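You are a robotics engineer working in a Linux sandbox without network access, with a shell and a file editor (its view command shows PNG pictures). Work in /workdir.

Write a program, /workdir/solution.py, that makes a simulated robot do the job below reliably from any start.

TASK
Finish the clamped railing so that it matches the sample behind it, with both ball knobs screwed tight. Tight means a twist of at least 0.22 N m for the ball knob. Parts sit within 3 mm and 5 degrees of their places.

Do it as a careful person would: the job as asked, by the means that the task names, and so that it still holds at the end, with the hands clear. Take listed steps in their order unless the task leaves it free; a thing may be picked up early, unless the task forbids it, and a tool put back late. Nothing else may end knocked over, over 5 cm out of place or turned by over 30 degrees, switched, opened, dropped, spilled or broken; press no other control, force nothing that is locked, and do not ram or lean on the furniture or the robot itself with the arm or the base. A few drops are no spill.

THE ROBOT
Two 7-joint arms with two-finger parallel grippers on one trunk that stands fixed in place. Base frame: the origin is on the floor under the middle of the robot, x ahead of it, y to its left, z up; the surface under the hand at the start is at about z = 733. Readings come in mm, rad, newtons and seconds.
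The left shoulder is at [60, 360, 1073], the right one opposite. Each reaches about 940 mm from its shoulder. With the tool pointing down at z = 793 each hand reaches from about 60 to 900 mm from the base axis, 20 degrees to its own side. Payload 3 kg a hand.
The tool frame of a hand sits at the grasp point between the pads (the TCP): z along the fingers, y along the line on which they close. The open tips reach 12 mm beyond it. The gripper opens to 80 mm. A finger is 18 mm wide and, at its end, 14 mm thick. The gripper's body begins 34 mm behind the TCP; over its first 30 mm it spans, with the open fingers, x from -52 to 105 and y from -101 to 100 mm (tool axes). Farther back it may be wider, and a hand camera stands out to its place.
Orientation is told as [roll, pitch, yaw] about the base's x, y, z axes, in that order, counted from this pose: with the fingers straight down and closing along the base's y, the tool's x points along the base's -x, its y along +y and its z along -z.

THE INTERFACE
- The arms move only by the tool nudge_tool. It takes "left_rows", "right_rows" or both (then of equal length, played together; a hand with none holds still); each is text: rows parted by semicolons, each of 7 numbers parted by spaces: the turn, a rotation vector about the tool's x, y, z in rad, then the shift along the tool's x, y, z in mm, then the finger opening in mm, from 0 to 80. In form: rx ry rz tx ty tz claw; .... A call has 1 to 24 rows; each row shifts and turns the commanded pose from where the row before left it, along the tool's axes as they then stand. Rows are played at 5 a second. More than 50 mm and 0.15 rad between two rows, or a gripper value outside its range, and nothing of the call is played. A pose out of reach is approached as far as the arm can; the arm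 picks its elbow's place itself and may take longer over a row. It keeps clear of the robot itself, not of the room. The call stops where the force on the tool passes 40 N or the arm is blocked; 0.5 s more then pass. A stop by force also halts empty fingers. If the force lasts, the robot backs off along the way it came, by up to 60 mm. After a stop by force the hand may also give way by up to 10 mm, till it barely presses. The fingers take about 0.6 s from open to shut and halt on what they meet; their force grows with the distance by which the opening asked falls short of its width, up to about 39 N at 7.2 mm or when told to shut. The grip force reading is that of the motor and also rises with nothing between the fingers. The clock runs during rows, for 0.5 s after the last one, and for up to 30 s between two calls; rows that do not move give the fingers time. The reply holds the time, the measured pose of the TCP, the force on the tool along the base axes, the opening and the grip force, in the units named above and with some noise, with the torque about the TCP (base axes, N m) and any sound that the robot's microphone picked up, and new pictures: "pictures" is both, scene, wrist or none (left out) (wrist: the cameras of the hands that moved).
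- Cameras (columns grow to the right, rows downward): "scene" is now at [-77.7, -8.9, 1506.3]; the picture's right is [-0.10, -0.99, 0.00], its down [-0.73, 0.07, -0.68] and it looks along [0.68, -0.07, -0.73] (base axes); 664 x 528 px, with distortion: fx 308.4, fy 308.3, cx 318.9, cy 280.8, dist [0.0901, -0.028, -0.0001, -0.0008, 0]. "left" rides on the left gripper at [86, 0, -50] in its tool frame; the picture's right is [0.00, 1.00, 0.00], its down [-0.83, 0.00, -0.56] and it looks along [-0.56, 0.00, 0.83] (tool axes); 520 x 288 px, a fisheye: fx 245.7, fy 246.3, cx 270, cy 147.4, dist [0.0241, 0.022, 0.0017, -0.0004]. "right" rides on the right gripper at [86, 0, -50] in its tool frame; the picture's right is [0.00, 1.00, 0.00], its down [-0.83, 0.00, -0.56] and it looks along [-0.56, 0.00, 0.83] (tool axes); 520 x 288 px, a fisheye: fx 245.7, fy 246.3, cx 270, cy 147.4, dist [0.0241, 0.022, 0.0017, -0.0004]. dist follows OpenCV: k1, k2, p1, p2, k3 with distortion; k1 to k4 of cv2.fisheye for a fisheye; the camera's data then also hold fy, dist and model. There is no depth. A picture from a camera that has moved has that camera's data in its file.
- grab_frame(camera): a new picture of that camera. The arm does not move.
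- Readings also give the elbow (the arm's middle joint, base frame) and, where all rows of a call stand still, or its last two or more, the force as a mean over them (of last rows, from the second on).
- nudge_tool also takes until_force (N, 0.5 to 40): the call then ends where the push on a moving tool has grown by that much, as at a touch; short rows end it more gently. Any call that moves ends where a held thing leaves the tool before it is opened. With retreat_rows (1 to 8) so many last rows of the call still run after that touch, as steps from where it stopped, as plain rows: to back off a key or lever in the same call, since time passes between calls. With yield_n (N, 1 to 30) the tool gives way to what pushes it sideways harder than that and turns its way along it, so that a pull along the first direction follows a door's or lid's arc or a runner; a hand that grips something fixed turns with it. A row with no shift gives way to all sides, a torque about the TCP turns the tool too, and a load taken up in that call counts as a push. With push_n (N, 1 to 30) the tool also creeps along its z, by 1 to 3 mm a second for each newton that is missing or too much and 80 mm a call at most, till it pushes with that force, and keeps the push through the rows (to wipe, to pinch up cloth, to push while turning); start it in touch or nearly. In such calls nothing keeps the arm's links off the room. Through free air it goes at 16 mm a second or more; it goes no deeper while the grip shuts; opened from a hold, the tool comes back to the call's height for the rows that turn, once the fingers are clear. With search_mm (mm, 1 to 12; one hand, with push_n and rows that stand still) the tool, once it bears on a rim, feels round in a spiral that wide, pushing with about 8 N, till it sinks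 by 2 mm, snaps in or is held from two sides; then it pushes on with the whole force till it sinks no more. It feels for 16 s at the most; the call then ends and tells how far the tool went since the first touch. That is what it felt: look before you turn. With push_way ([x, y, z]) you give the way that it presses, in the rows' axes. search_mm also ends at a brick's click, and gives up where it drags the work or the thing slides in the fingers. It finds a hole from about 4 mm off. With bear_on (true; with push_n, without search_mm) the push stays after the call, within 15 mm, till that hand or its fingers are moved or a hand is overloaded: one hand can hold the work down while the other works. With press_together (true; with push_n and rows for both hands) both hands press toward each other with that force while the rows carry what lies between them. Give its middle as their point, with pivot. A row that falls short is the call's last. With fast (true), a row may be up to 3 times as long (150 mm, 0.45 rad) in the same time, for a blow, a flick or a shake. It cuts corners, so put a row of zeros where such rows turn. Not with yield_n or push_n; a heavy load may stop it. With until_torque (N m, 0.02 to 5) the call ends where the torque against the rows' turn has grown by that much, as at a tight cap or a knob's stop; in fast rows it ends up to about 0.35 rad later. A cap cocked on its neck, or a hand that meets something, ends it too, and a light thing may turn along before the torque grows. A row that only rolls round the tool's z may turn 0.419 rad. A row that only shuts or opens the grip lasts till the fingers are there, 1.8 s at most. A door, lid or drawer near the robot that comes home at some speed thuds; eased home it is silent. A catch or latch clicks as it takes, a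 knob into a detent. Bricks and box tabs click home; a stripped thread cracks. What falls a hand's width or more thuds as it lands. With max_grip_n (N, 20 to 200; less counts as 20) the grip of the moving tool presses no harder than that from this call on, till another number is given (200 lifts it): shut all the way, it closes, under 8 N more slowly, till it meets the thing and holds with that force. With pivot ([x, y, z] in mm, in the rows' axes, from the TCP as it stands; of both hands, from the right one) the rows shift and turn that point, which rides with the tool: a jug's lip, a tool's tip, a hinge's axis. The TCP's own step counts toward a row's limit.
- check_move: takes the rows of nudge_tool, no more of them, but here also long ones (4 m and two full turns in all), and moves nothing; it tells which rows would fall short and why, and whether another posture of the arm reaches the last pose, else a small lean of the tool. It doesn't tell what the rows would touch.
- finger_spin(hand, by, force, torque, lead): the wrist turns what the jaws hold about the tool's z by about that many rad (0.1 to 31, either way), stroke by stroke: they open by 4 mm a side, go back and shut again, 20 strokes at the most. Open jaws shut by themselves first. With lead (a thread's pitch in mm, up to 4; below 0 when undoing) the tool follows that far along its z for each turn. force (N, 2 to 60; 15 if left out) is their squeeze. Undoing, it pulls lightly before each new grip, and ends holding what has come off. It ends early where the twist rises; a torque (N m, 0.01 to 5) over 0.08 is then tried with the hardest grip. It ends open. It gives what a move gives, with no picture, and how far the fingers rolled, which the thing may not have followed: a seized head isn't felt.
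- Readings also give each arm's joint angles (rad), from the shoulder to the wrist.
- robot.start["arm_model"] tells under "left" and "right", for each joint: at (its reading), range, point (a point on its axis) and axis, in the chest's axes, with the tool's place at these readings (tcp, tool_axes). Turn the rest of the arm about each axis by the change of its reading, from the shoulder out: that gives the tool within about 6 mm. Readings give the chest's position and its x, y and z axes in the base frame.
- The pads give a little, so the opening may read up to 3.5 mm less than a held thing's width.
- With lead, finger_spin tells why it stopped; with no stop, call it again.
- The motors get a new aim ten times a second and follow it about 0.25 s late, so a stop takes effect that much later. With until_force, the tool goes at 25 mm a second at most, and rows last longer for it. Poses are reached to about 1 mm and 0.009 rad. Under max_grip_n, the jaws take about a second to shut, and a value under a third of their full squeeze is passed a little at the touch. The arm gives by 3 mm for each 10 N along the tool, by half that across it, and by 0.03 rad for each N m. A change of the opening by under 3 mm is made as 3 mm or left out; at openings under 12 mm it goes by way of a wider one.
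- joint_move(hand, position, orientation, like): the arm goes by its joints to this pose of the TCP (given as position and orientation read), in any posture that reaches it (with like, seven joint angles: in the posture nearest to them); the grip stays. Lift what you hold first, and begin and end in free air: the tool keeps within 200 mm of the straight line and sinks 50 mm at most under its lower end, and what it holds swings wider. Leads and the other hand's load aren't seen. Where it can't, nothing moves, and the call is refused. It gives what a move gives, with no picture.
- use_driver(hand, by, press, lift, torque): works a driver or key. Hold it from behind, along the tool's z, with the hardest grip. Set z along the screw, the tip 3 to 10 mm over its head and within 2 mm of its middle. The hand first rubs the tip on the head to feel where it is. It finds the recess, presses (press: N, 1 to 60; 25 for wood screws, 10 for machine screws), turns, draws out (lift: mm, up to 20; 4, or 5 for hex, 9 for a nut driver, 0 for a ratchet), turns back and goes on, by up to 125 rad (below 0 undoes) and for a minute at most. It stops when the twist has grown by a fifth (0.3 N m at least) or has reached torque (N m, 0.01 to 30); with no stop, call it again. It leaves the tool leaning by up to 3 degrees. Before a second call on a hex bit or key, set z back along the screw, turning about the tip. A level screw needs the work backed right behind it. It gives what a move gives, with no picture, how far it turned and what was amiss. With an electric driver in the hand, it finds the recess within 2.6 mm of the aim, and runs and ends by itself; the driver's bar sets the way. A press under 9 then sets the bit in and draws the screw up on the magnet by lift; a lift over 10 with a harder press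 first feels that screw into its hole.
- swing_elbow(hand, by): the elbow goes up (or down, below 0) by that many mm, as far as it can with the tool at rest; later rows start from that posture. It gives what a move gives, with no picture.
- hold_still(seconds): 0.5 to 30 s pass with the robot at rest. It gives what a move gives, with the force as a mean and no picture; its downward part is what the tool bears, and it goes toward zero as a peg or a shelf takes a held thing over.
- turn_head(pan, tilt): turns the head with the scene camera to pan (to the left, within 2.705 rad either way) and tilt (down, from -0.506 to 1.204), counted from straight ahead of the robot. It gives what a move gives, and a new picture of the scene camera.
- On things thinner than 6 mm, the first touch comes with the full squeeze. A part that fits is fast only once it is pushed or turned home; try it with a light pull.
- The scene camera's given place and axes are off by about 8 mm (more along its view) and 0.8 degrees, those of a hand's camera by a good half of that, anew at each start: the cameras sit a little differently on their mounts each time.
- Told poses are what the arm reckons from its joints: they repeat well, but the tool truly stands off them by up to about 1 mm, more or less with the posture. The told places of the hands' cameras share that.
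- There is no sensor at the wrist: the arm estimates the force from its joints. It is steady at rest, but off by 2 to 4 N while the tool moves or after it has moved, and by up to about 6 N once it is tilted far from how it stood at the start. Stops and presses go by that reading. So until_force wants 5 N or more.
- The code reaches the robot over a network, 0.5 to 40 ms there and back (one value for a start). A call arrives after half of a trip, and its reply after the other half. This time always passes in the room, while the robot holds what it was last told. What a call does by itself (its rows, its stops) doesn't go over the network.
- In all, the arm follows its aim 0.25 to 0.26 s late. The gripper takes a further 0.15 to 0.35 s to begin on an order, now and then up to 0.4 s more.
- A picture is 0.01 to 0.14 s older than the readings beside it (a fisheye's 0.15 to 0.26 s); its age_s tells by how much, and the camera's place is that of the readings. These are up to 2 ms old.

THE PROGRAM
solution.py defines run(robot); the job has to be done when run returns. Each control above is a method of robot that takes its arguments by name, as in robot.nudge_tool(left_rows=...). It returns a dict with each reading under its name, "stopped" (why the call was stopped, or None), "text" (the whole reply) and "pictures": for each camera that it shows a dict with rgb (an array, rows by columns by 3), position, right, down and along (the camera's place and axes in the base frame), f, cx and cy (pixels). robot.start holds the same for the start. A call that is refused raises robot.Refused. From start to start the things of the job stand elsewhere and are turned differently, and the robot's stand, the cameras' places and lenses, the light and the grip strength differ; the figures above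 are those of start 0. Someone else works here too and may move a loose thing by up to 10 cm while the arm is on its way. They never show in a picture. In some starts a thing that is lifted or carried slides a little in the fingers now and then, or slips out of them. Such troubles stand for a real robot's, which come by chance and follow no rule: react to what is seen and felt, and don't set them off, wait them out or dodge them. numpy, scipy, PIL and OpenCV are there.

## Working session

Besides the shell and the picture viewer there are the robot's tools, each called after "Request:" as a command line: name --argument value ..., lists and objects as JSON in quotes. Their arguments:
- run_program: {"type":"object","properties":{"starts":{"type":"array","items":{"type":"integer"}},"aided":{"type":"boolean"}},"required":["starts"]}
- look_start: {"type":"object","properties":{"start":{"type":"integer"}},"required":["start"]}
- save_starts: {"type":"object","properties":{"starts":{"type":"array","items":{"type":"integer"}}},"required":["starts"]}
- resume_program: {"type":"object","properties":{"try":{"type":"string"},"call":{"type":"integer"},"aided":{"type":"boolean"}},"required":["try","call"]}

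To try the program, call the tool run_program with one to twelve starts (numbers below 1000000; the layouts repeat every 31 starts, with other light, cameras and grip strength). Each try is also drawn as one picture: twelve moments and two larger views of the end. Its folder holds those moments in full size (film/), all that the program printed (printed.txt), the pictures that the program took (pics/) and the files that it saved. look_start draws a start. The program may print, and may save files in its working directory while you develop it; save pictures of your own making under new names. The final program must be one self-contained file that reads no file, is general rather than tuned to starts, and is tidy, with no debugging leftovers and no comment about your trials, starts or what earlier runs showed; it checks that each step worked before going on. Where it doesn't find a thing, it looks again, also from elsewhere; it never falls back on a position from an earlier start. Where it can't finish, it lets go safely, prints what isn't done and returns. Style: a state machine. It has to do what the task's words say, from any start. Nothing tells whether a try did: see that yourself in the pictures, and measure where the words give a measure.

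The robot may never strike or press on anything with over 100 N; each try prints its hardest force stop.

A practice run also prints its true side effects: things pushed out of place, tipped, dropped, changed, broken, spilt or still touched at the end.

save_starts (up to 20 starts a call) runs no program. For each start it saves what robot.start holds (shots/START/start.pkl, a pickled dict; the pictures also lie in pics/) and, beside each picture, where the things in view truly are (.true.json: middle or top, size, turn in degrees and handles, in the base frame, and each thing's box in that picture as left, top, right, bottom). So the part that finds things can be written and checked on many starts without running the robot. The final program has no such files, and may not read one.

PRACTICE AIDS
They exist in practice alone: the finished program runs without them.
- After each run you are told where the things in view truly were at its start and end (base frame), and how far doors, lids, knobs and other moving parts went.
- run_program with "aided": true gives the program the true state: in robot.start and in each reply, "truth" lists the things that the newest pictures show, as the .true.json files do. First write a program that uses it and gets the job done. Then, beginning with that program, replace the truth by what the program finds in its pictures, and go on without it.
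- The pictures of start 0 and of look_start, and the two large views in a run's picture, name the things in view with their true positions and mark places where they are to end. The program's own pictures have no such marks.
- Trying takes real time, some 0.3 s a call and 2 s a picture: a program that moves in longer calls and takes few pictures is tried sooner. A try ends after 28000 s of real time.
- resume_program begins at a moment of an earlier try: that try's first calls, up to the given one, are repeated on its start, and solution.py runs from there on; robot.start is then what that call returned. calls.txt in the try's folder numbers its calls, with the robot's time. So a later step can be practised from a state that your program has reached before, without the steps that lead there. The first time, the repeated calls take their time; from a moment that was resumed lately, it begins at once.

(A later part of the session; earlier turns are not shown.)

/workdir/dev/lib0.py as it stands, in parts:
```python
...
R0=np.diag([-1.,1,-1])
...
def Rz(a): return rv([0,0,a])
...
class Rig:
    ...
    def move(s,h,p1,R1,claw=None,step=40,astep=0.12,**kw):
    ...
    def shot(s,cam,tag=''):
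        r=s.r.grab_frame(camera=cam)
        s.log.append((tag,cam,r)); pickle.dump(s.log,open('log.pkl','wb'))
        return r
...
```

```bash
cd /workdir; ls -la . dev runs; cat dev/lib0.py dev/cam0.py dev/kin0.py dev/t1.py dev/tile.py
```

```text
.:
total 36
drwxr-xr-x  7 agent agent 4096 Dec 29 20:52 .
drwxr-xr-x 22 root  root  4096 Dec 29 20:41 ..
drwxr-xr-x  2 agent agent 4096 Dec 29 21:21 dev
drwxr-xr-x  2 agent agent 4096 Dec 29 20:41 pics
drwxr-xr-x 11 agent agent 4096 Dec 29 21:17 runs
drwxr-xr-x 33 agent agent 4096 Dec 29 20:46 shots
-rw-r--r--  1 agent agent 2851 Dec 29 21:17 solution.py
drwxr-xr-x  3 agent agent 4096 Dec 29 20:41 start0

dev:
total 12848
drwxr-xr-x 2 agent agent    4096 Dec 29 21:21 .
drwxr-xr-x 7 agent agent    4096 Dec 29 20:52 ..
-rw-r--r-- 1 agent agent 4523084 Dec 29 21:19 a.png
-rw-r--r-- 1 agent agent 1613479 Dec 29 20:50 b.png
-rw-r--r-- 1 agent agent    1925 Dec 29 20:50 cam0.py
-rw-r--r-- 1 agent agent    1446 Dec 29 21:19 col.py
-rw-r--r-- 1 agent agent    1366 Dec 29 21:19 col2.py
-rw-r--r-- 1 agent agent     176 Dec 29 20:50 d0.npy
-rw-r--r-- 1 agent agent    1130 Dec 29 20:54 kin0.py
-rw-r--r-- 1 agent agent    1985 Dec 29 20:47 lib0.py
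-rw-r--r-- 1 agent agent 3589511 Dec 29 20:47 m0.png
-rw-r--r-- 1 agent agent 3368463 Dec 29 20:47 m1.png
-rw-r--r-- 1 agent agent    2994 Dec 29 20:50 m1.py
-rw-r--r-- 1 agent agent     909 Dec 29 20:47 mont.py
-rw-r--r-- 1 agent agent    1950 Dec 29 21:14 t1.py
-rw-r--r-- 1 agent agent     870 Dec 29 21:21 t2.py
-rw-r--r-- 1 agent agent     605 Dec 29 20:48 tile.py

runs:
total 44
drwxr-xr-x 11 agent agent 4096 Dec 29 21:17 .
drwxr-xr-x  7 agent agent 4096 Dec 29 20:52 ..
drwxr-xr-x  3 agent agent 4096 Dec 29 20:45 002_start1
drwxr-xr-x  4 agent agent 4096 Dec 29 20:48 004_start0
drwxr-xr-x  4 agent agent 4096 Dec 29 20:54 005_start0
drwxr-xr-x  4 agent agent 4096 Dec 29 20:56 006_start0
drwxr-xr-x  4 agent agent 4096 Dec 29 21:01 007_start0
drwxr-xr-x  4 agent agent 4096 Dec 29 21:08 008_start0
drwxr-xr-x  4 agent agent 4096 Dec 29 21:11 009_start0
drwxr-xr-x  4 agent agent 4096 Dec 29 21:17 010_start0
drwxr-xr-x  4 agent agent 4096 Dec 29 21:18 011_start0
import numpy as np, cv2, pickle, time
from scipy.spatial.transform import Rotation as Rot
R0=np.diag([-1.,1,-1])
def rpy2R(o): return Rot.from_euler('xyz',o).as_matrix()@R0
def R2rpy(R): return Rot.from_matrix(R@R0).as_euler('xyz')
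def rv(v): return Rot.from_rotvec(v).as_matrix()
def Rz(a): return rv([0,0,a])
def Ry(a): return rv([0,a,0])
def Rx(a): return rv([a,0,0])
CAM=np.array([86,0,-50.]); ALONG=np.array([-0.56,0,0.83]); ALONG/=np.linalg.norm(ALONG)
class Rig:
    def __init__(s,robot):
        s.r=robot; s.last=robot.start; s.claw={h:80. for h in('left','right')}; s.n=0; s.log=[]
    def pose(s,h): return np.array(s.last[h+'_position'],float), rpy2R(s.last[h+'_orientation'])
    def rows(s,h,p1,R1,claw=None,step=40,astep=0.12):
        p,R=s.pose(h)
        if claw is not None: s.claw[h]=claw
        w=Rot.from_matrix(R.T@R1).as_rotvec()
        n=int(max(1,np.ceil(np.linalg.norm(p1-p)/step),np.ceil(np.linalg.norm(w)/astep)))
        out=[]
        for i in range(n):
            t=(R@rv(w*i/n)).T@(p1-p)/n
            out.append(' '.join(f'{x:.5f}' for x in [*(w/n),*t,s.claw[h]]))
        return out
    def move(s,h,p1,R1,claw=None,step=40,astep=0.12,**kw):
        p1=np.array(p1,float)
        rows=s.rows(h,p1,R1,claw,step,astep)
        while rows:
            s.last=s.r.nudge_tool(**{h+'_rows':';'.join(rows[:24])},**kw); rows=rows[24:]
            if s.last['stopped']: print('STOP',s.last['stopped']); break
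        p,R=s.pose(h)
        print(h,'at',p,'err',np.round(p-p1,1),np.round(Rot.from_matrix(R.T@R1).as_rotvec(),3),'q',s.last[h+'_joint angles'],'F',s.last[h+'_contact_force'],'w',s.last[h+'_gripper_width'],'t',s.last['time_s'])
        return s.last
    def shot(s,cam,tag=''):
        r=s.r.grab_frame(camera=cam)
        s.log.append((tag,cam,r)); pickle.dump(s.log,open('log.pkl','wb'))
        return r
    def look(s,h,target,dist,R,tag=''):
        p=np.array(target)-R@ALONG*dist-R@CAM
        s.move(h,p,R)
        return s.shot(h,tag)
import numpy as np, cv2, pickle
from scipy.spatial.transform import Rotation as Rot
class Cam:
    def __init__(s,p,d=np.zeros(6)):
        s.rgb=p['rgb']; R=np.array([p['right'],p['down'],p['along']],float).T
        u,_,v=np.linalg.svd(R); R=u@v
        s.p=np.array(p['position'],float)+R@d[:3]; s.R=R@Rot.from_rotvec(d[3:6]).as_matrix()
        s.f=np.array([p['f'],p.get('fy',p['f'])]); s.c=np.array([p['cx'],p['cy']]); s.k=np.array(p['dist']); s.fish=p['model']=='fisheye'
    def proj(s,P):
        q=(np.asarray(P,float)-s.p)@s.R
        if s.fish:
            r=np.hypot(q[...,0],q[...,1])+1e-9; t=np.arctan2(r,q[...,2]); t2=t*t
            td=t*(1+t2*(s.k[0]+t2*(s.k[1]+t2*(s.k[2]+t2*s.k[3]))))
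            return q[...,:2]*(td/r)[...,None]*s.f+s.c
        x=q[...,0]/q[...,2]; y=q[...,1]/q[...,2]; r2=x*x+y*y; g=1+r2*(s.k[0]+r2*(s.k[1]+r2*s.k[4]))
        return np.stack([x*g+2*s.k[2]*x*y+s.k[3]*(r2+2*x*x),y*g+s.k[2]*(r2+2*y*y)+2*s.k[3]*x*y],-1)*s.f+s.c
    def ray(s,uv):
        m=(np.asarray(uv,float)-s.c)/s.f
        if s.fish:
            td=np.linalg.norm(m,axis=-1)+1e-9; t=td.copy()
            for _ in range(20):
                t2=t*t; t=td/(1+t2*(s.k[0]+t2*(s.k[1]+t2*(s.k[2]+t2*s.k[3]))))
            q=np.concatenate([m*(np.sin(t)/td)[...,None],np.cos(t)[...,None]],-1)
        else:
            x=m.copy()
            for _ in range(20):
                r2=(x*x).sum(-1,keepdims=True); x=m/(1+r2*(s.k[0]+r2*s.k[1]))
            q=np.concatenate([x,np.ones(x.shape[:-1]+(1,))],-1); q/=np.linalg.norm(q,axis=-1,keepdims=True)
        return q@s.R.T
    def onz(s,uv,z):
        d=s.ray(uv); return s.p+d*((z-s.p[2])/d[...,2])[...,None]
    def rect(s,o,a,b,ra,rb,res):
        A,B=np.meshgrid(np.arange(*ra,res),np.arange(*rb,res))
        uv=s.proj(np.array(o)+A[...,None]*np.array(a)+B[...,None]*np.array(b)).astype(np.float32)
        return cv2.remap(s.rgb,uv[...,0],uv[...,1],cv2.INTER_CUBIC)
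import numpy as np,pickle
from scipy.spatial.transform import Rotation as Rot
np.set_printoptions(suppress=True,linewidth=200,precision=3)
d=pickle.load(open('shots/0/start.pkl','rb'))
class Arm:
    def __init__(s,m):
        s.q0=np.array(m['at']); s.lim=np.array(m['range']); s.pt=np.array(m['point'])+[0,0,1073]; s.ax=np.array(m['axis']); s.ax/=np.linalg.norm(s.ax,axis=1)[:,None]
        s.tcp=np.array(m['tcp'])+[0,0,1073]; s.R=np.array(m['tool_axes']).T
    def fk(s,q):
        R=np.eye(3); t=np.zeros(3); P=[];A=[]
        for i in range(7):
            P.append(R@s.pt[i]+t); A.append(R@s.ax[i])
            r=Rot.from_rotvec(s.ax[i]*(q[i]-s.q0[i])).as_matrix()
            t=t+R@(s.pt[i]-r@s.pt[i]); R=R@r
        return R@s.tcp+t,R@s.R,np.array(P),np.array(A)
if __name__=='__main__':
  for h in('left','right'):
    a=Arm(d['arm_model'][h]); p,R,P,A=a.fk(np.zeros(7)); print(h,p,R,P,A,sep='\n')
  a=Arm(d['arm_model']['right'])
  for q in ([0.255, 0.524, 0.066, 1.754, -0.044, 0.866, 0.342],[0.606, -0.267, -0.267, 2.155, 0.892, 1.082, -1.611],[0.016, 0.019, -0.005, 2.635, 0.637, -0.021, -0.625]): print(a.fk(q)[0])
import sys; sys.path.insert(0,'dev')
from kin0 import *
from lib0 import *
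def track(a,q,p1,R1,W=np.ones(7),n=30):
    q=np.array(q); p0,R0_,_,_=a.fk(q); w=Rot.from_matrix(R0_.T@R1).as_rotvec()
    for i in range(1,n+1):
        pt=p0+(np.array(p1)-p0)*i/n; Rt=R0_@rv(w*i/n)
        for _ in range(3):
            p,R,P,A=a.fk(q); J=np.vstack([np.cross(A,p-P).T/1000,A.T]); e=np.r_[(pt-p)/1000,Rot.from_matrix(Rt@R.T).as_rotvec()]
            q=q+W*(J.T@np.linalg.solve((J*W)@J.T+1e-6*np.eye(6),e))
    return q
L=Arm(d['arm_model']['left']); Rr=Arm(d['arm_model']['right'])
seq=[(L,[[0.34, -0.148, 0.084, 2.162, 0.014, 1.126, 0.419],[0.426, -0.147, 0.002, 2.161, 0.0, 1.127, -1.148],[0.319, -0.148, 0.106, 2.162, 0.01, 1.126, 0.426],[0.211, -0.152, 0.208, 2.164, 0.031, 1.124, 1.97],[0.194, -0.286, -0.162, 2.302, -0.044, 1.126, 0.059]]),
(L,[[0.475, 0.016, 0.162, 2.244, -0.007, 0.888, -0.763],[0.515, 0.442, 0.243, 2.11, -0.187, 0.609, -1.269],[0.578, 0.663, 0.166, 2.061, -0.236, 0.429, -1.241],[0.492, 0.34, 0.276, 2.11, -0.138, 0.712, -1.307],[0.087, -0.016, 0.424, 2.436, 1.26, 0.712, -2.068]]),
(Rr,[[-0.017, -0.326, -0.171, 2.339, -0.059, 1.124, -0.155],[0.798, -0.284, -0.349, 2.412, 0.881, 0.826, -1.691],[0.873, -0.11, -0.305, 2.381, 1.073, 0.707, -1.805],[0.66, 0.099, -0.185, 2.086, 0.024, 0.955, 0.468],[0.585, 0.541, -0.227, 1.648, 0.14, 0.969, 0.307]]),
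(Rr,[[0.34, 0.136, 0.117, 1.82, -0.017, 1.185, 0.459],[0.162, 0.14, -0.021, 2.171, -0.066, 0.532, 0.195],[0.016, 0.019, -0.005, 2.635, 0.637, -0.021, -0.625],[0.148, 0.22, -0.112, 2.574, 0.079, 0.354, -0.035],[0.199, -0.337, -0.052, 2.354, -0.028, 1.124, 0.162],[0.457, 0.48, 0.183, 1.983, -0.08, 1.084, 0.084],[0.37, 0.136, 0.082, 1.824, -0.012, 1.183, 0.457],[0.422, 0.452, -0.072, 1.726, -0.417, 0.435, 0.703],[0.112, -0.374, -0.216, 2.251, -0.084, 1.248, -0.066]])]
for a,s in seq:
    for q0,q1 in zip(s,s[1:]):
        p,R,_,_=a.fk(np.array(q1)); print(track(a,q0,p,R)-q1)
import sys,cv2,numpy as np
out=sys.argv[1]; sc=float(sys.argv[2]); nc=int(sys.argv[3]); fs=sys.argv[4:]
ims=[]
for f in fs:
    im=cv2.imread(f)
    if im.shape[0]==288: im=im[::-1,::-1].copy()
    im=cv2.resize(im,None,fx=sc,fy=sc,interpolation=cv2.INTER_CUBIC)
    cv2.putText(im,f.split('/')[-1][:-4],(5,18),0,0.6,(0,0,255),2); ims.append(im)
H=max(i.shape[0] for i in ims); W=max(i.shape[1] for i in ims)
ims=[cv2.copyMakeBorder(i,0,H-i.shape[0],0,W-i.shape[1],0) for i in ims]
while len(ims)%nc: ims.append(ims[0]*0)
cv2.imwrite(out,np.vstack([np.hstack(ims[i:i+nc]) for i in range(0,len(ims),nc)]))
```

```bash
cd /workdir; cat solution.py; cat dev/t2.py; ls shots/0 shots/0/pics; cat shots/0/pics/000_scene.true.json | head -150
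```

```text
import numpy as np, cv2, pickle, time
from scipy.spatial.transform import Rotation as Rot
R0=np.diag([-1.,1,-1])
def rpy2R(o): return Rot.from_euler('xyz',o).as_matrix()@R0
def R2rpy(R): return Rot.from_matrix(R@R0).as_euler('xyz')
def rv(v): return Rot.from_rotvec(v).as_matrix()
def Rz(a): return rv([0,0,a])
def Ry(a): return rv([0,a,0])
def Rx(a): return rv([a,0,0])
CAM=np.array([86,0,-50.]); ALONG=np.array([-0.56,0,0.83]); ALONG/=np.linalg.norm(ALONG)
class Rig:
    def __init__(s,robot):
        s.r=robot; s.last=robot.start; s.claw={h:80. for h in('left','right')}; s.n=0; s.log=[]
    def pose(s,h): return np.array(s.last[h+'_position'],float), rpy2R(s.last[h+'_orientation'])
    def rows(s,h,p1,R1,claw=None,step=40,astep=0.12):
        p,R=s.pose(h)
        if claw is not None: s.claw[h]=claw
        w=Rot.from_matrix(R.T@R1).as_rotvec()
        n=int(max(1,np.ceil(np.linalg.norm(p1-p)/step),np.ceil(np.linalg.norm(w)/astep)))
        out=[]
        for i in range(n):
            t=(R@rv(w*i/n)).T@(p1-p)/n
            out.append(' '.join(f'{x:.5f}' for x in [*(w/n),*t,s.claw[h]]))
        return out
    def move(s,h,p1,R1,claw=None,step=40,astep=0.12,**kw):
        p1=np.array(p1,float)
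        rows=s.rows(h,p1,R1,claw,step,astep)
        while rows:
            s.last=s.r.nudge_tool(**{h+'_rows':';'.join(rows[:24])},**kw); rows=rows[24:]
            if s.last['stopped']: print('STOP',s.last['stopped']); break
        p,R=s.pose(h)
        print(h,'at',p,'err',np.round(p-p1,1),np.round(Rot.from_matrix(R.T@R1).as_rotvec(),3),'q',s.last[h+'_joint angles'],'F',s.last[h+'_contact_force'],'w',s.last[h+'_gripper_width'],'t',s.last['time_s'])
        return s.last
    def shot(s,cam,tag=''):
        r=s.r.grab_frame(camera=cam)
        s.log.append((tag,cam,r)); pickle.dump(s.log,open('log.pkl','wb'))
        return r
    def look(s,h,target,dist,R,tag=''):
        p=np.array(target)-R@ALONG*dist-R@CAM
        s.move(h,p,R)
        return s.shot(h,tag)
def T(r,keys=('brown','top','ball','teal')):
    for t in r.get('truth',[]):
        if t['name'].split()[0] in keys and t['centre'][2]>900: print('   ',t['name'],t['centre'],t['yaw'],t['tilt'],t['foot_top_z'])
def run(robot):
    g=Rig(robot); g.claw['right']=0
    def short(r): g.last=r; print([l for l in r['text'].split('\n') if not l.startswith(('left','chest','head','right_el','right_j','right jo','right_gr'))]); T(g.shot('right','k'))
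    short(robot.nudge_tool(right_rows='0 0 0 0 0 0 0;0 0 0 0 0 0 0',push_n=10,search_mm=5))
    short(robot.nudge_tool(right_rows=';'.join(['0 0 -0.3 0 0 0 0']*7),push_n=6))
    short(robot.nudge_tool(right_rows=';'.join(['0 0 0.3 0 0 0 0']*7),push_n=6))
    short(robot.nudge_tool(right_rows=';'.join(['0 0 0.3 0 0 0 0']*7),push_n=6))
    short(robot.nudge_tool(right_rows=';'.join(['0 0 0 0 0 -1 0']*6),until_force=9))
import sys; sys.path.insert(0,'dev')
from lib0 import *
np.set_printoptions(suppress=True,linewidth=200,precision=4)
def show(r,c):
    p=r['pictures'][c]; R=rpy2R(r[c+'_orientation']); t=np.array(r[c+'_position']); Rc=np.array([p['right'],p['down'],p['along']]).T
    print(c,(R.T@(p['position']-t)).round(1),R.T@Rc[:,2],R.T@Rc[:,0],p['f'],p['cx'],p['cy'],p['rgb'].shape)
for t,c,r in pickle.load(open('runs/006_start0/log.pkl','rb')):
    if c!='scene': show(r,c)
for s in range(1,5):
    r=pickle.load(open(f'shots/{s}/start.pkl','rb')); show(r,'left'); show(r,'right')
for s in range(0,31,3):
    r=pickle.load(open(f'shots/{s}/start.pkl','rb')); p=r['pictures']['scene']; print(s,p['position'],p['f'],p['rgb'].shape,r['head pan, tilt'],r['left_position'],r['right_position'],r['chest position'],r['left_gripper_width'],np.round(r['arm_model']['left']['point'][0]))
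shots/0:
pics
start.pkl

shots/0/pics:
000_left.json
000_left.png
000_left.true.json
000_right.json
000_right.png
000_right.true.json
000_scene.json
000_scene.png
000_scene.true.json
{"time_s": 0.0, "things": [{"name": "brown vase baluster", "centre": [463.0, -63.0, 749.0], "size": [34.0, 34.0, 178.0], "yaw": -34.0, "tilt": 92, "foot_top_z": [726.0, 771.0], "box": [292, 304, 346, 332]}, {"name": "teal bobbin baluster", "centre": [660.0, -410.0, 828.0], "size": [28.0, 28.0, 178.0], "yaw": -90.0, "tilt": 0, "foot_top_z": [739.0, 917.0], "box": [407, 224, 425, 265]}, {"name": "brown vase baluster", "centre": [792.0, 26.0, 749.0], "size": [34.0, 34.0, 178.0], "yaw": -166.0, "tilt": 92, "foot_top_z": [726.0, 771.0], "box": [262, 240, 308, 256]}, {"name": "teal bobbin baluster", "centre": [730.0, -410.0, 828.0], "size": [28.0, 28.0, 178.0], "yaw": -90.0, "tilt": 0, "foot_top_z": [739.0, 917.0], "box": [401, 211, 418, 252]}, {"name": "brown vase baluster", "centre": [820.0, 231.0, 749.0], "size": [34.0, 34.0, 178.0], "yaw": 36.0, "tilt": 92, "foot_top_z": [726.0, 771.0], "box": [206, 236, 251, 259]}, {"name": "top rail", "centre": [555.0, -91.0, 746.0], "size": [400.0, 46.0, 26.0], "yaw": -84.0, "tilt": 0, "foot_top_z": [733.0, 759.0], "box": [261, 278, 385, 313]}, {"name": "ball knob", "centre": [497.0, -349.0, 757.0], "size": [40.0, 40.0, 48.0], "yaw": -84.0, "tilt": 0, "foot_top_z": [733.0, 781.0], "box": [401, 291, 415, 308]}, {"name": "ball knob", "centre": [645.0, -516.0, 757.0], "size": [40.0, 40.0, 48.0], "yaw": -97.0, "tilt": 0, "foot_top_z": [733.0, 781.0], "box": [435, 256, 449, 270]}]}
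```

View /workdir/start0/pics/000_scene.png

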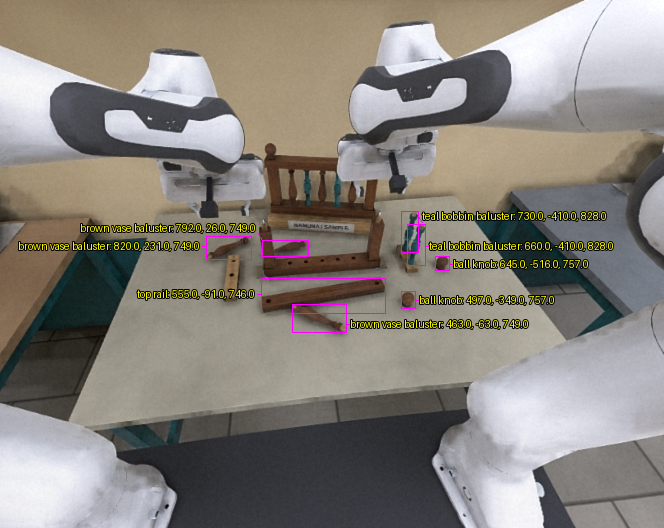

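View /workdir/dev/m0.png

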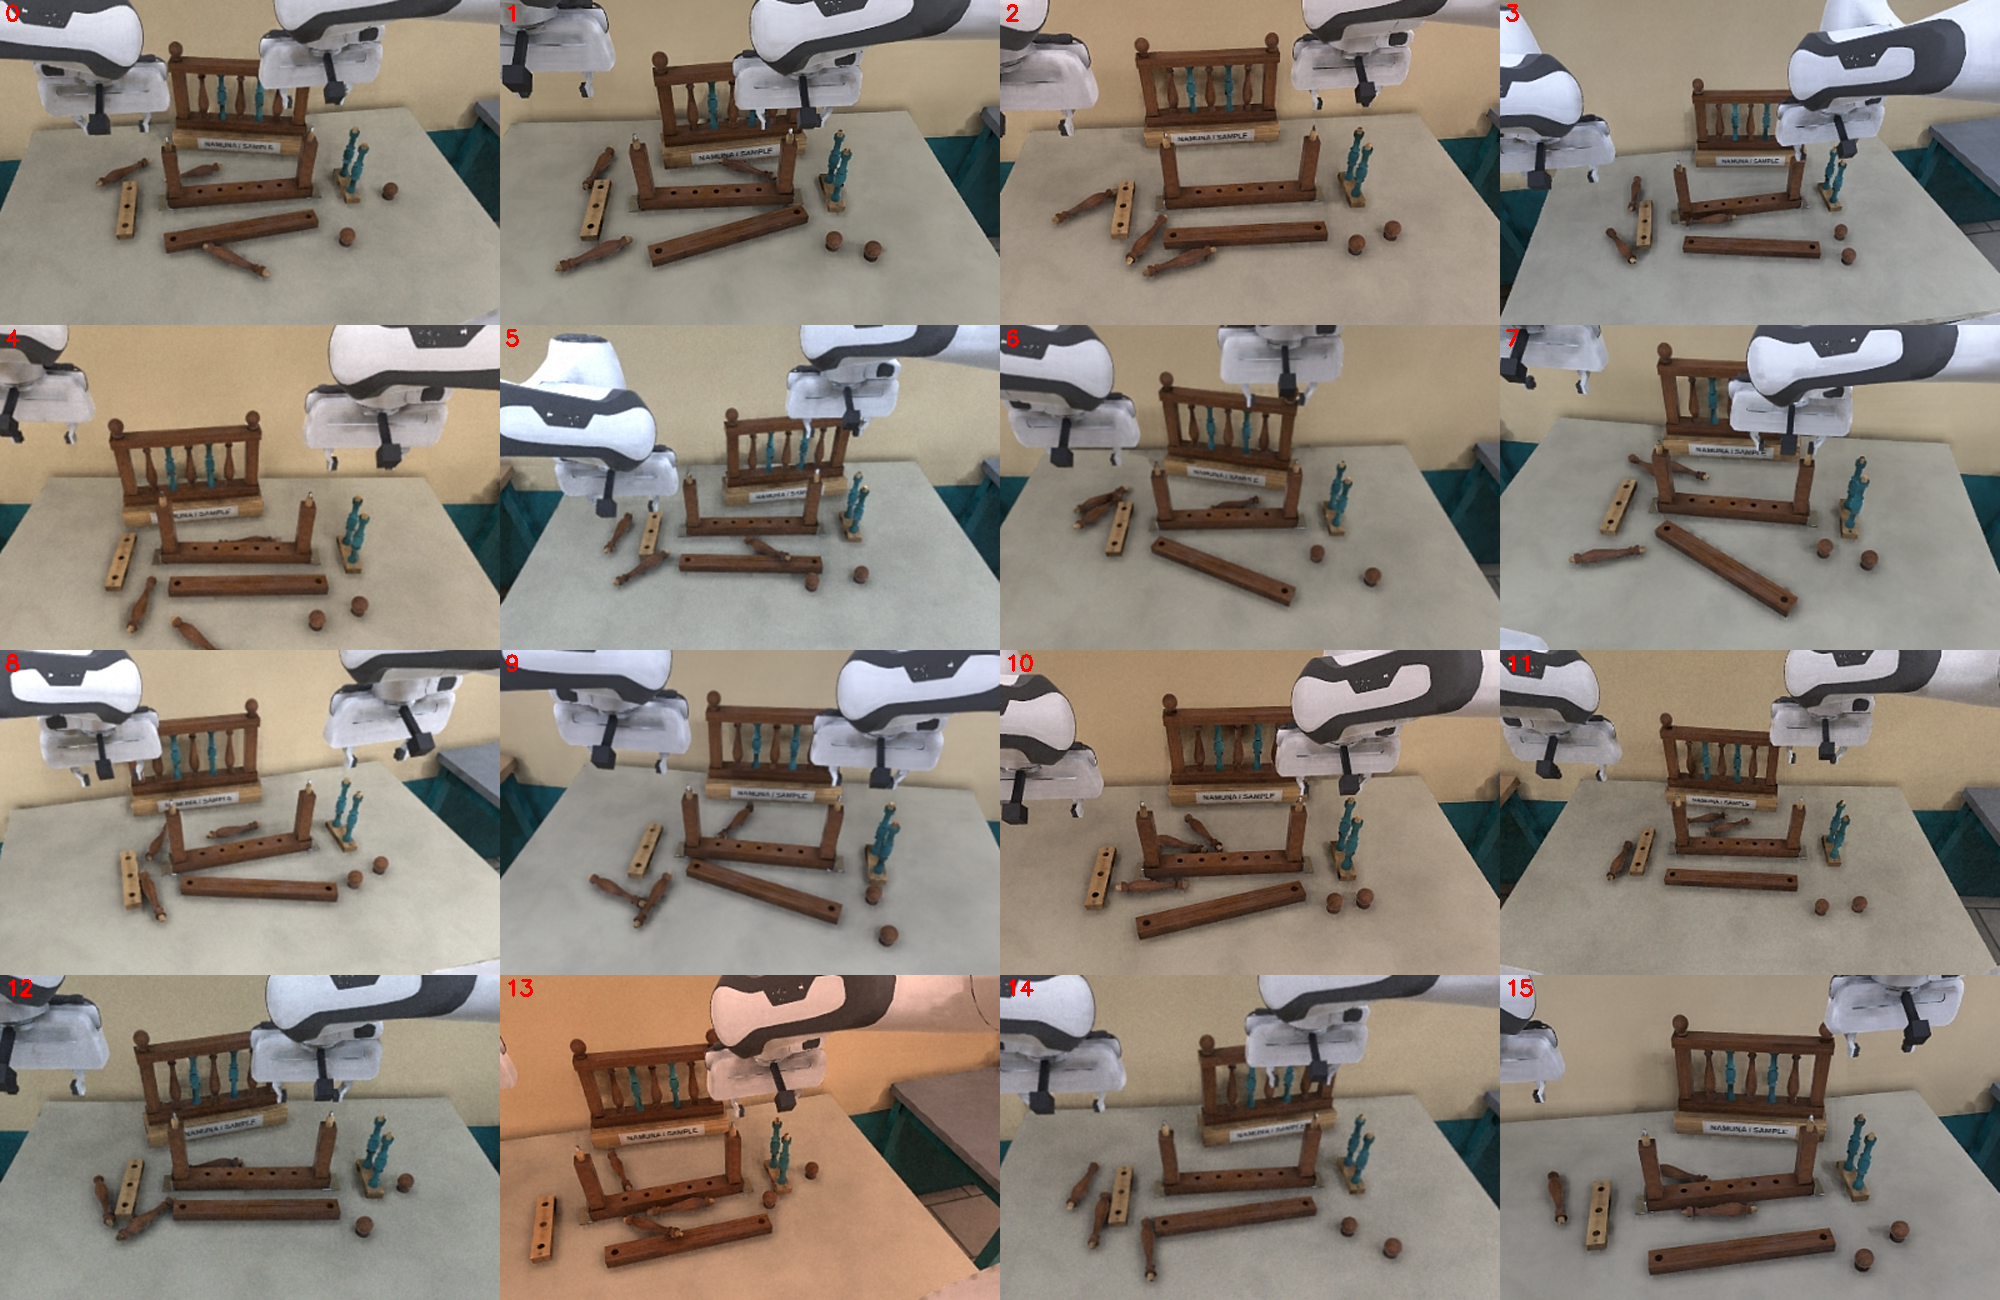

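View /workdir/dev/m1.png

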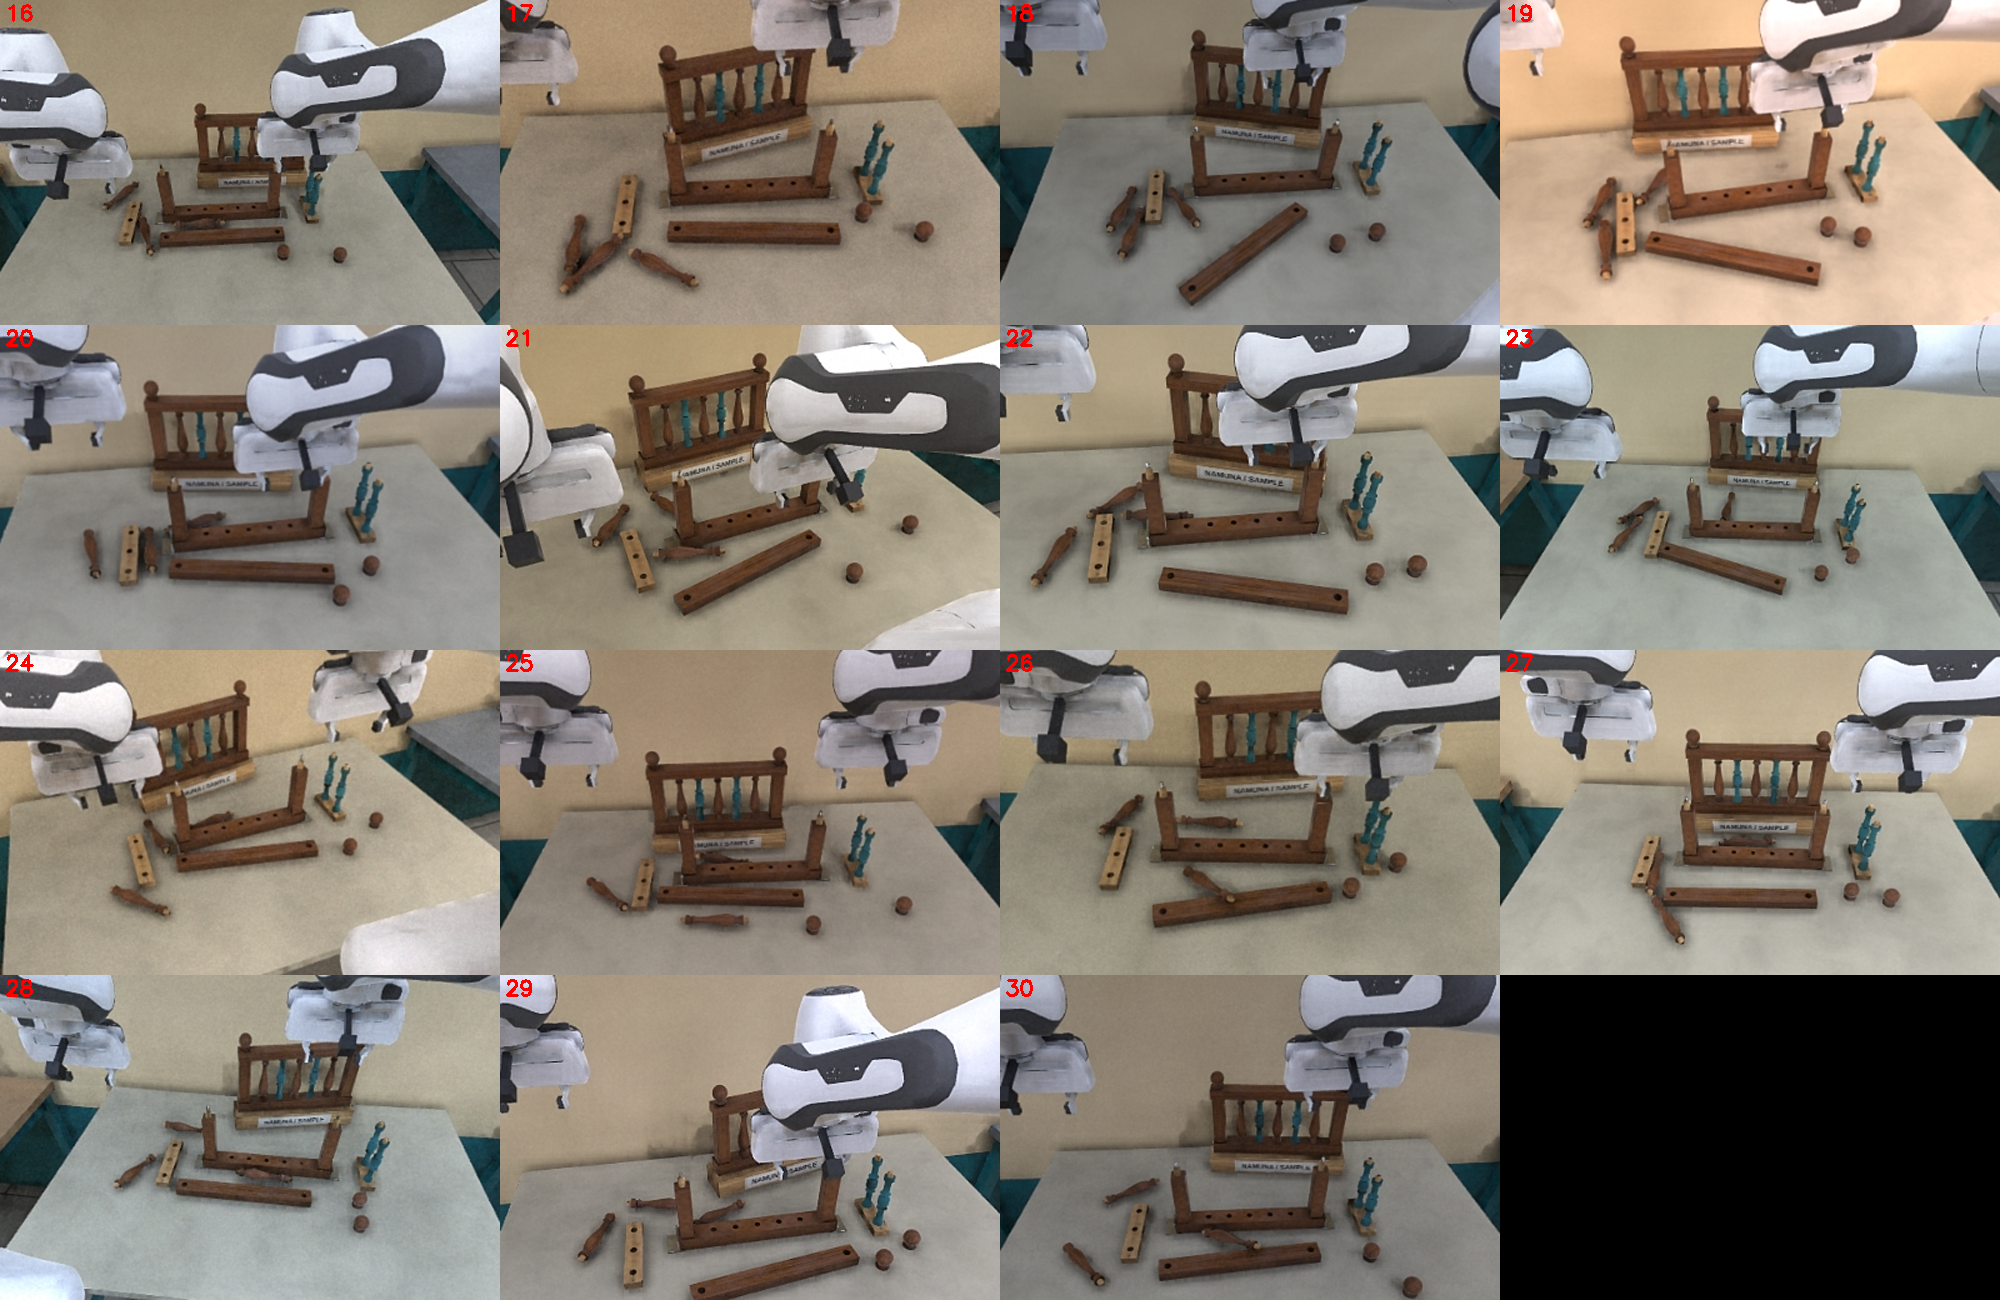

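```bash
cd /workdir
python3 - <<'E'
import pickle,json,numpy as np
np.set_printoptions(suppress=True,linewidth=200,precision=3)
d=pickle.load(open('shots/0/start.pkl','rb'))
for h in('left','right'):
    m=d['arm_model'][h]; print(h,m['range'])
print([k for k in d.keys()])
out=[]
for s in range(31):
    t=json.load(open(f'shots/{s}/pics/000_scene.true.json'))['things']
    te=sorted([x['centre'] for x in t if x['name'].startswith('teal')])
    out.append((s,te[0][0]+30,te[0][1]+310))
print(out)
E
cat dev/lib0.py > solution.py; cat >> solution.py <<'E'
def T(r,keys=('brown',)):
    for t in r.get('truth',[]):
        if t['name'].split()[0] in keys: print('   ',t['name'],t['centre'],t['yaw'],t['tilt'],t['foot_top_z'])
def frame(a,u,b,flip=1):
    z=-(np.cos(b)*u+np.sin(b)*a); x=np.sin(b)*u-np.cos(b)*a
    x=x*flip; return np.array([x,np.cross(z,x),z]).T
def run(robot):
    g=Rig(robot); h='right'
    g.move('left',[450,450,1100],R0)
    yaw=np.radians(-124); a=np.array([np.cos(yaw)*np.cos(.035),np.sin(yaw)*np.cos(.035),-np.sin(.035)])
    u=np.array([0,0,1.])-a*a[2]; u/=np.linalg.norm(u); b=np.radians(45)
    c=np.array([463,-63,749.]); R=frame(a,u,b); p=c+a*72-R[:,2]*4
    g.move(h,[450,-215,1000],Rz(1.5))if 0 else None
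    g.move(h,[450,-215,1000],Rz(-1.5)@R0)
    g.move(h,p+[0,0,150],R,claw=45); T(g.shot(h))
    g.move(h,p-R[:,2]*30,R); T(g.shot(h))
    g.move(h,p,R,step=8,until_force=12); T(g.shot(h))
    g.last=robot.nudge_tool(right_rows='0 0 0 0 0 0 0;0 0 0 0 0 0 0'); g.claw[h]=0; print(g.last['right_gripper_width']); T(g.shot(h))
    g.move(h,p+[0,0,100],R,step=15); T(g.shot(h)); g.shot('scene')
    R2=frame(np.array([0,0,1.]),np.array([-1,0,0.]),b)
    hole=np.array([690,-100+112,769.])
    p2=hole+[0,0,75+72]-R2[:,2]*4
    g.move(h,[500,-100,1050],R)
    g.move(h,[520,-100,1050],Rz(-1.2)@R)
    g.move(h,[540,-100,1050],R2); T(g.shot(h)); g.shot('scene')
    g.move(h,p2+[0,0,50],R2); T(g.shot(h))
    g.move(h,p2+[0,0,20],R2); T(g.shot(h)); g.shot('scene')
    g.move(h,p2+[0,0,-4],R2,step=4,until_force=10); T(g.shot(h))
    g.last=robot.nudge_tool(right_rows='0 0 0 0 0 0 45;0 0 0 0 0 0 45'); g.claw[h]=45; T(g.shot(h))
    g.move(h,p2-R2[:,2]*60,R2,step=15); T(g.shot(h))
E
```

```text
left [[-2.86234, 2.86234], [-1.72788, 1.72788], [-2.86234, 2.86234], [0.10472, 3.03687], [-2.86234, 2.86234], [-0.57596, 3.12414], [-3.64774, 2.07694]]
right [[-2.86234, 2.86234], [-1.72788, 1.72788], [-2.86234, 2.86234], [0.10472, 3.03687], [-2.86234, 2.86234], [-0.57596, 3.12414], [-3.64774, 2.07694]]
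['stopped', 'text', 'time_s', 'left_position', 'left_orientation', 'left_contact_force', 'left_wrist_torque', 'left_gripper_width', 'left_gripper_force', 'left_joint angles', 'left_elbow', 'right_position', 'right_orientation', 'right_contact_force', 'right_wrist_torque', 'right_gripper_width', 'right_gripper_force', 'right_joint angles', 'right_elbow', 'chest position', 'chest axes', 'head pan, tilt', 'pictures', 'arm_model']
[(0, 690.0, -100.0), (1, 690.0, 0.0), (2, 790.0, -100.0), (3, 740.0, -150.0), (4, 690.0, 0.0), (5, 790.0, -50.0), (6, 690.0, 0.0), (7, 690.0, 100.0), (8, 740.0, -250.0), (9, 690.0, 50.0), (10, 690.0, 0.0), (11, 690.0, 0.0), (12, 740.0, -50.0), (13, 690.0, -50.0), (14, 690.0, -100.0), (15, 690.0, -100.0), (16, 790.0, 0.0), (17, 690.0, -100.0), (18, 690.0, -150.0), (19, 690.0, -200.0), (20, 740.0, -150.0), (21, 690.0, -400.0), (22, 690.0, -100.0), (23, 690.0, 0.0), (24, 740.0, -350.0), (25, 790.0, -100.0), (26, 690.0, 0.0), (27, 740.0, 0.0), (28, 690.0, 0.0), (29, 690.0, -200.0), (30, 690.0, -50.0)]
```

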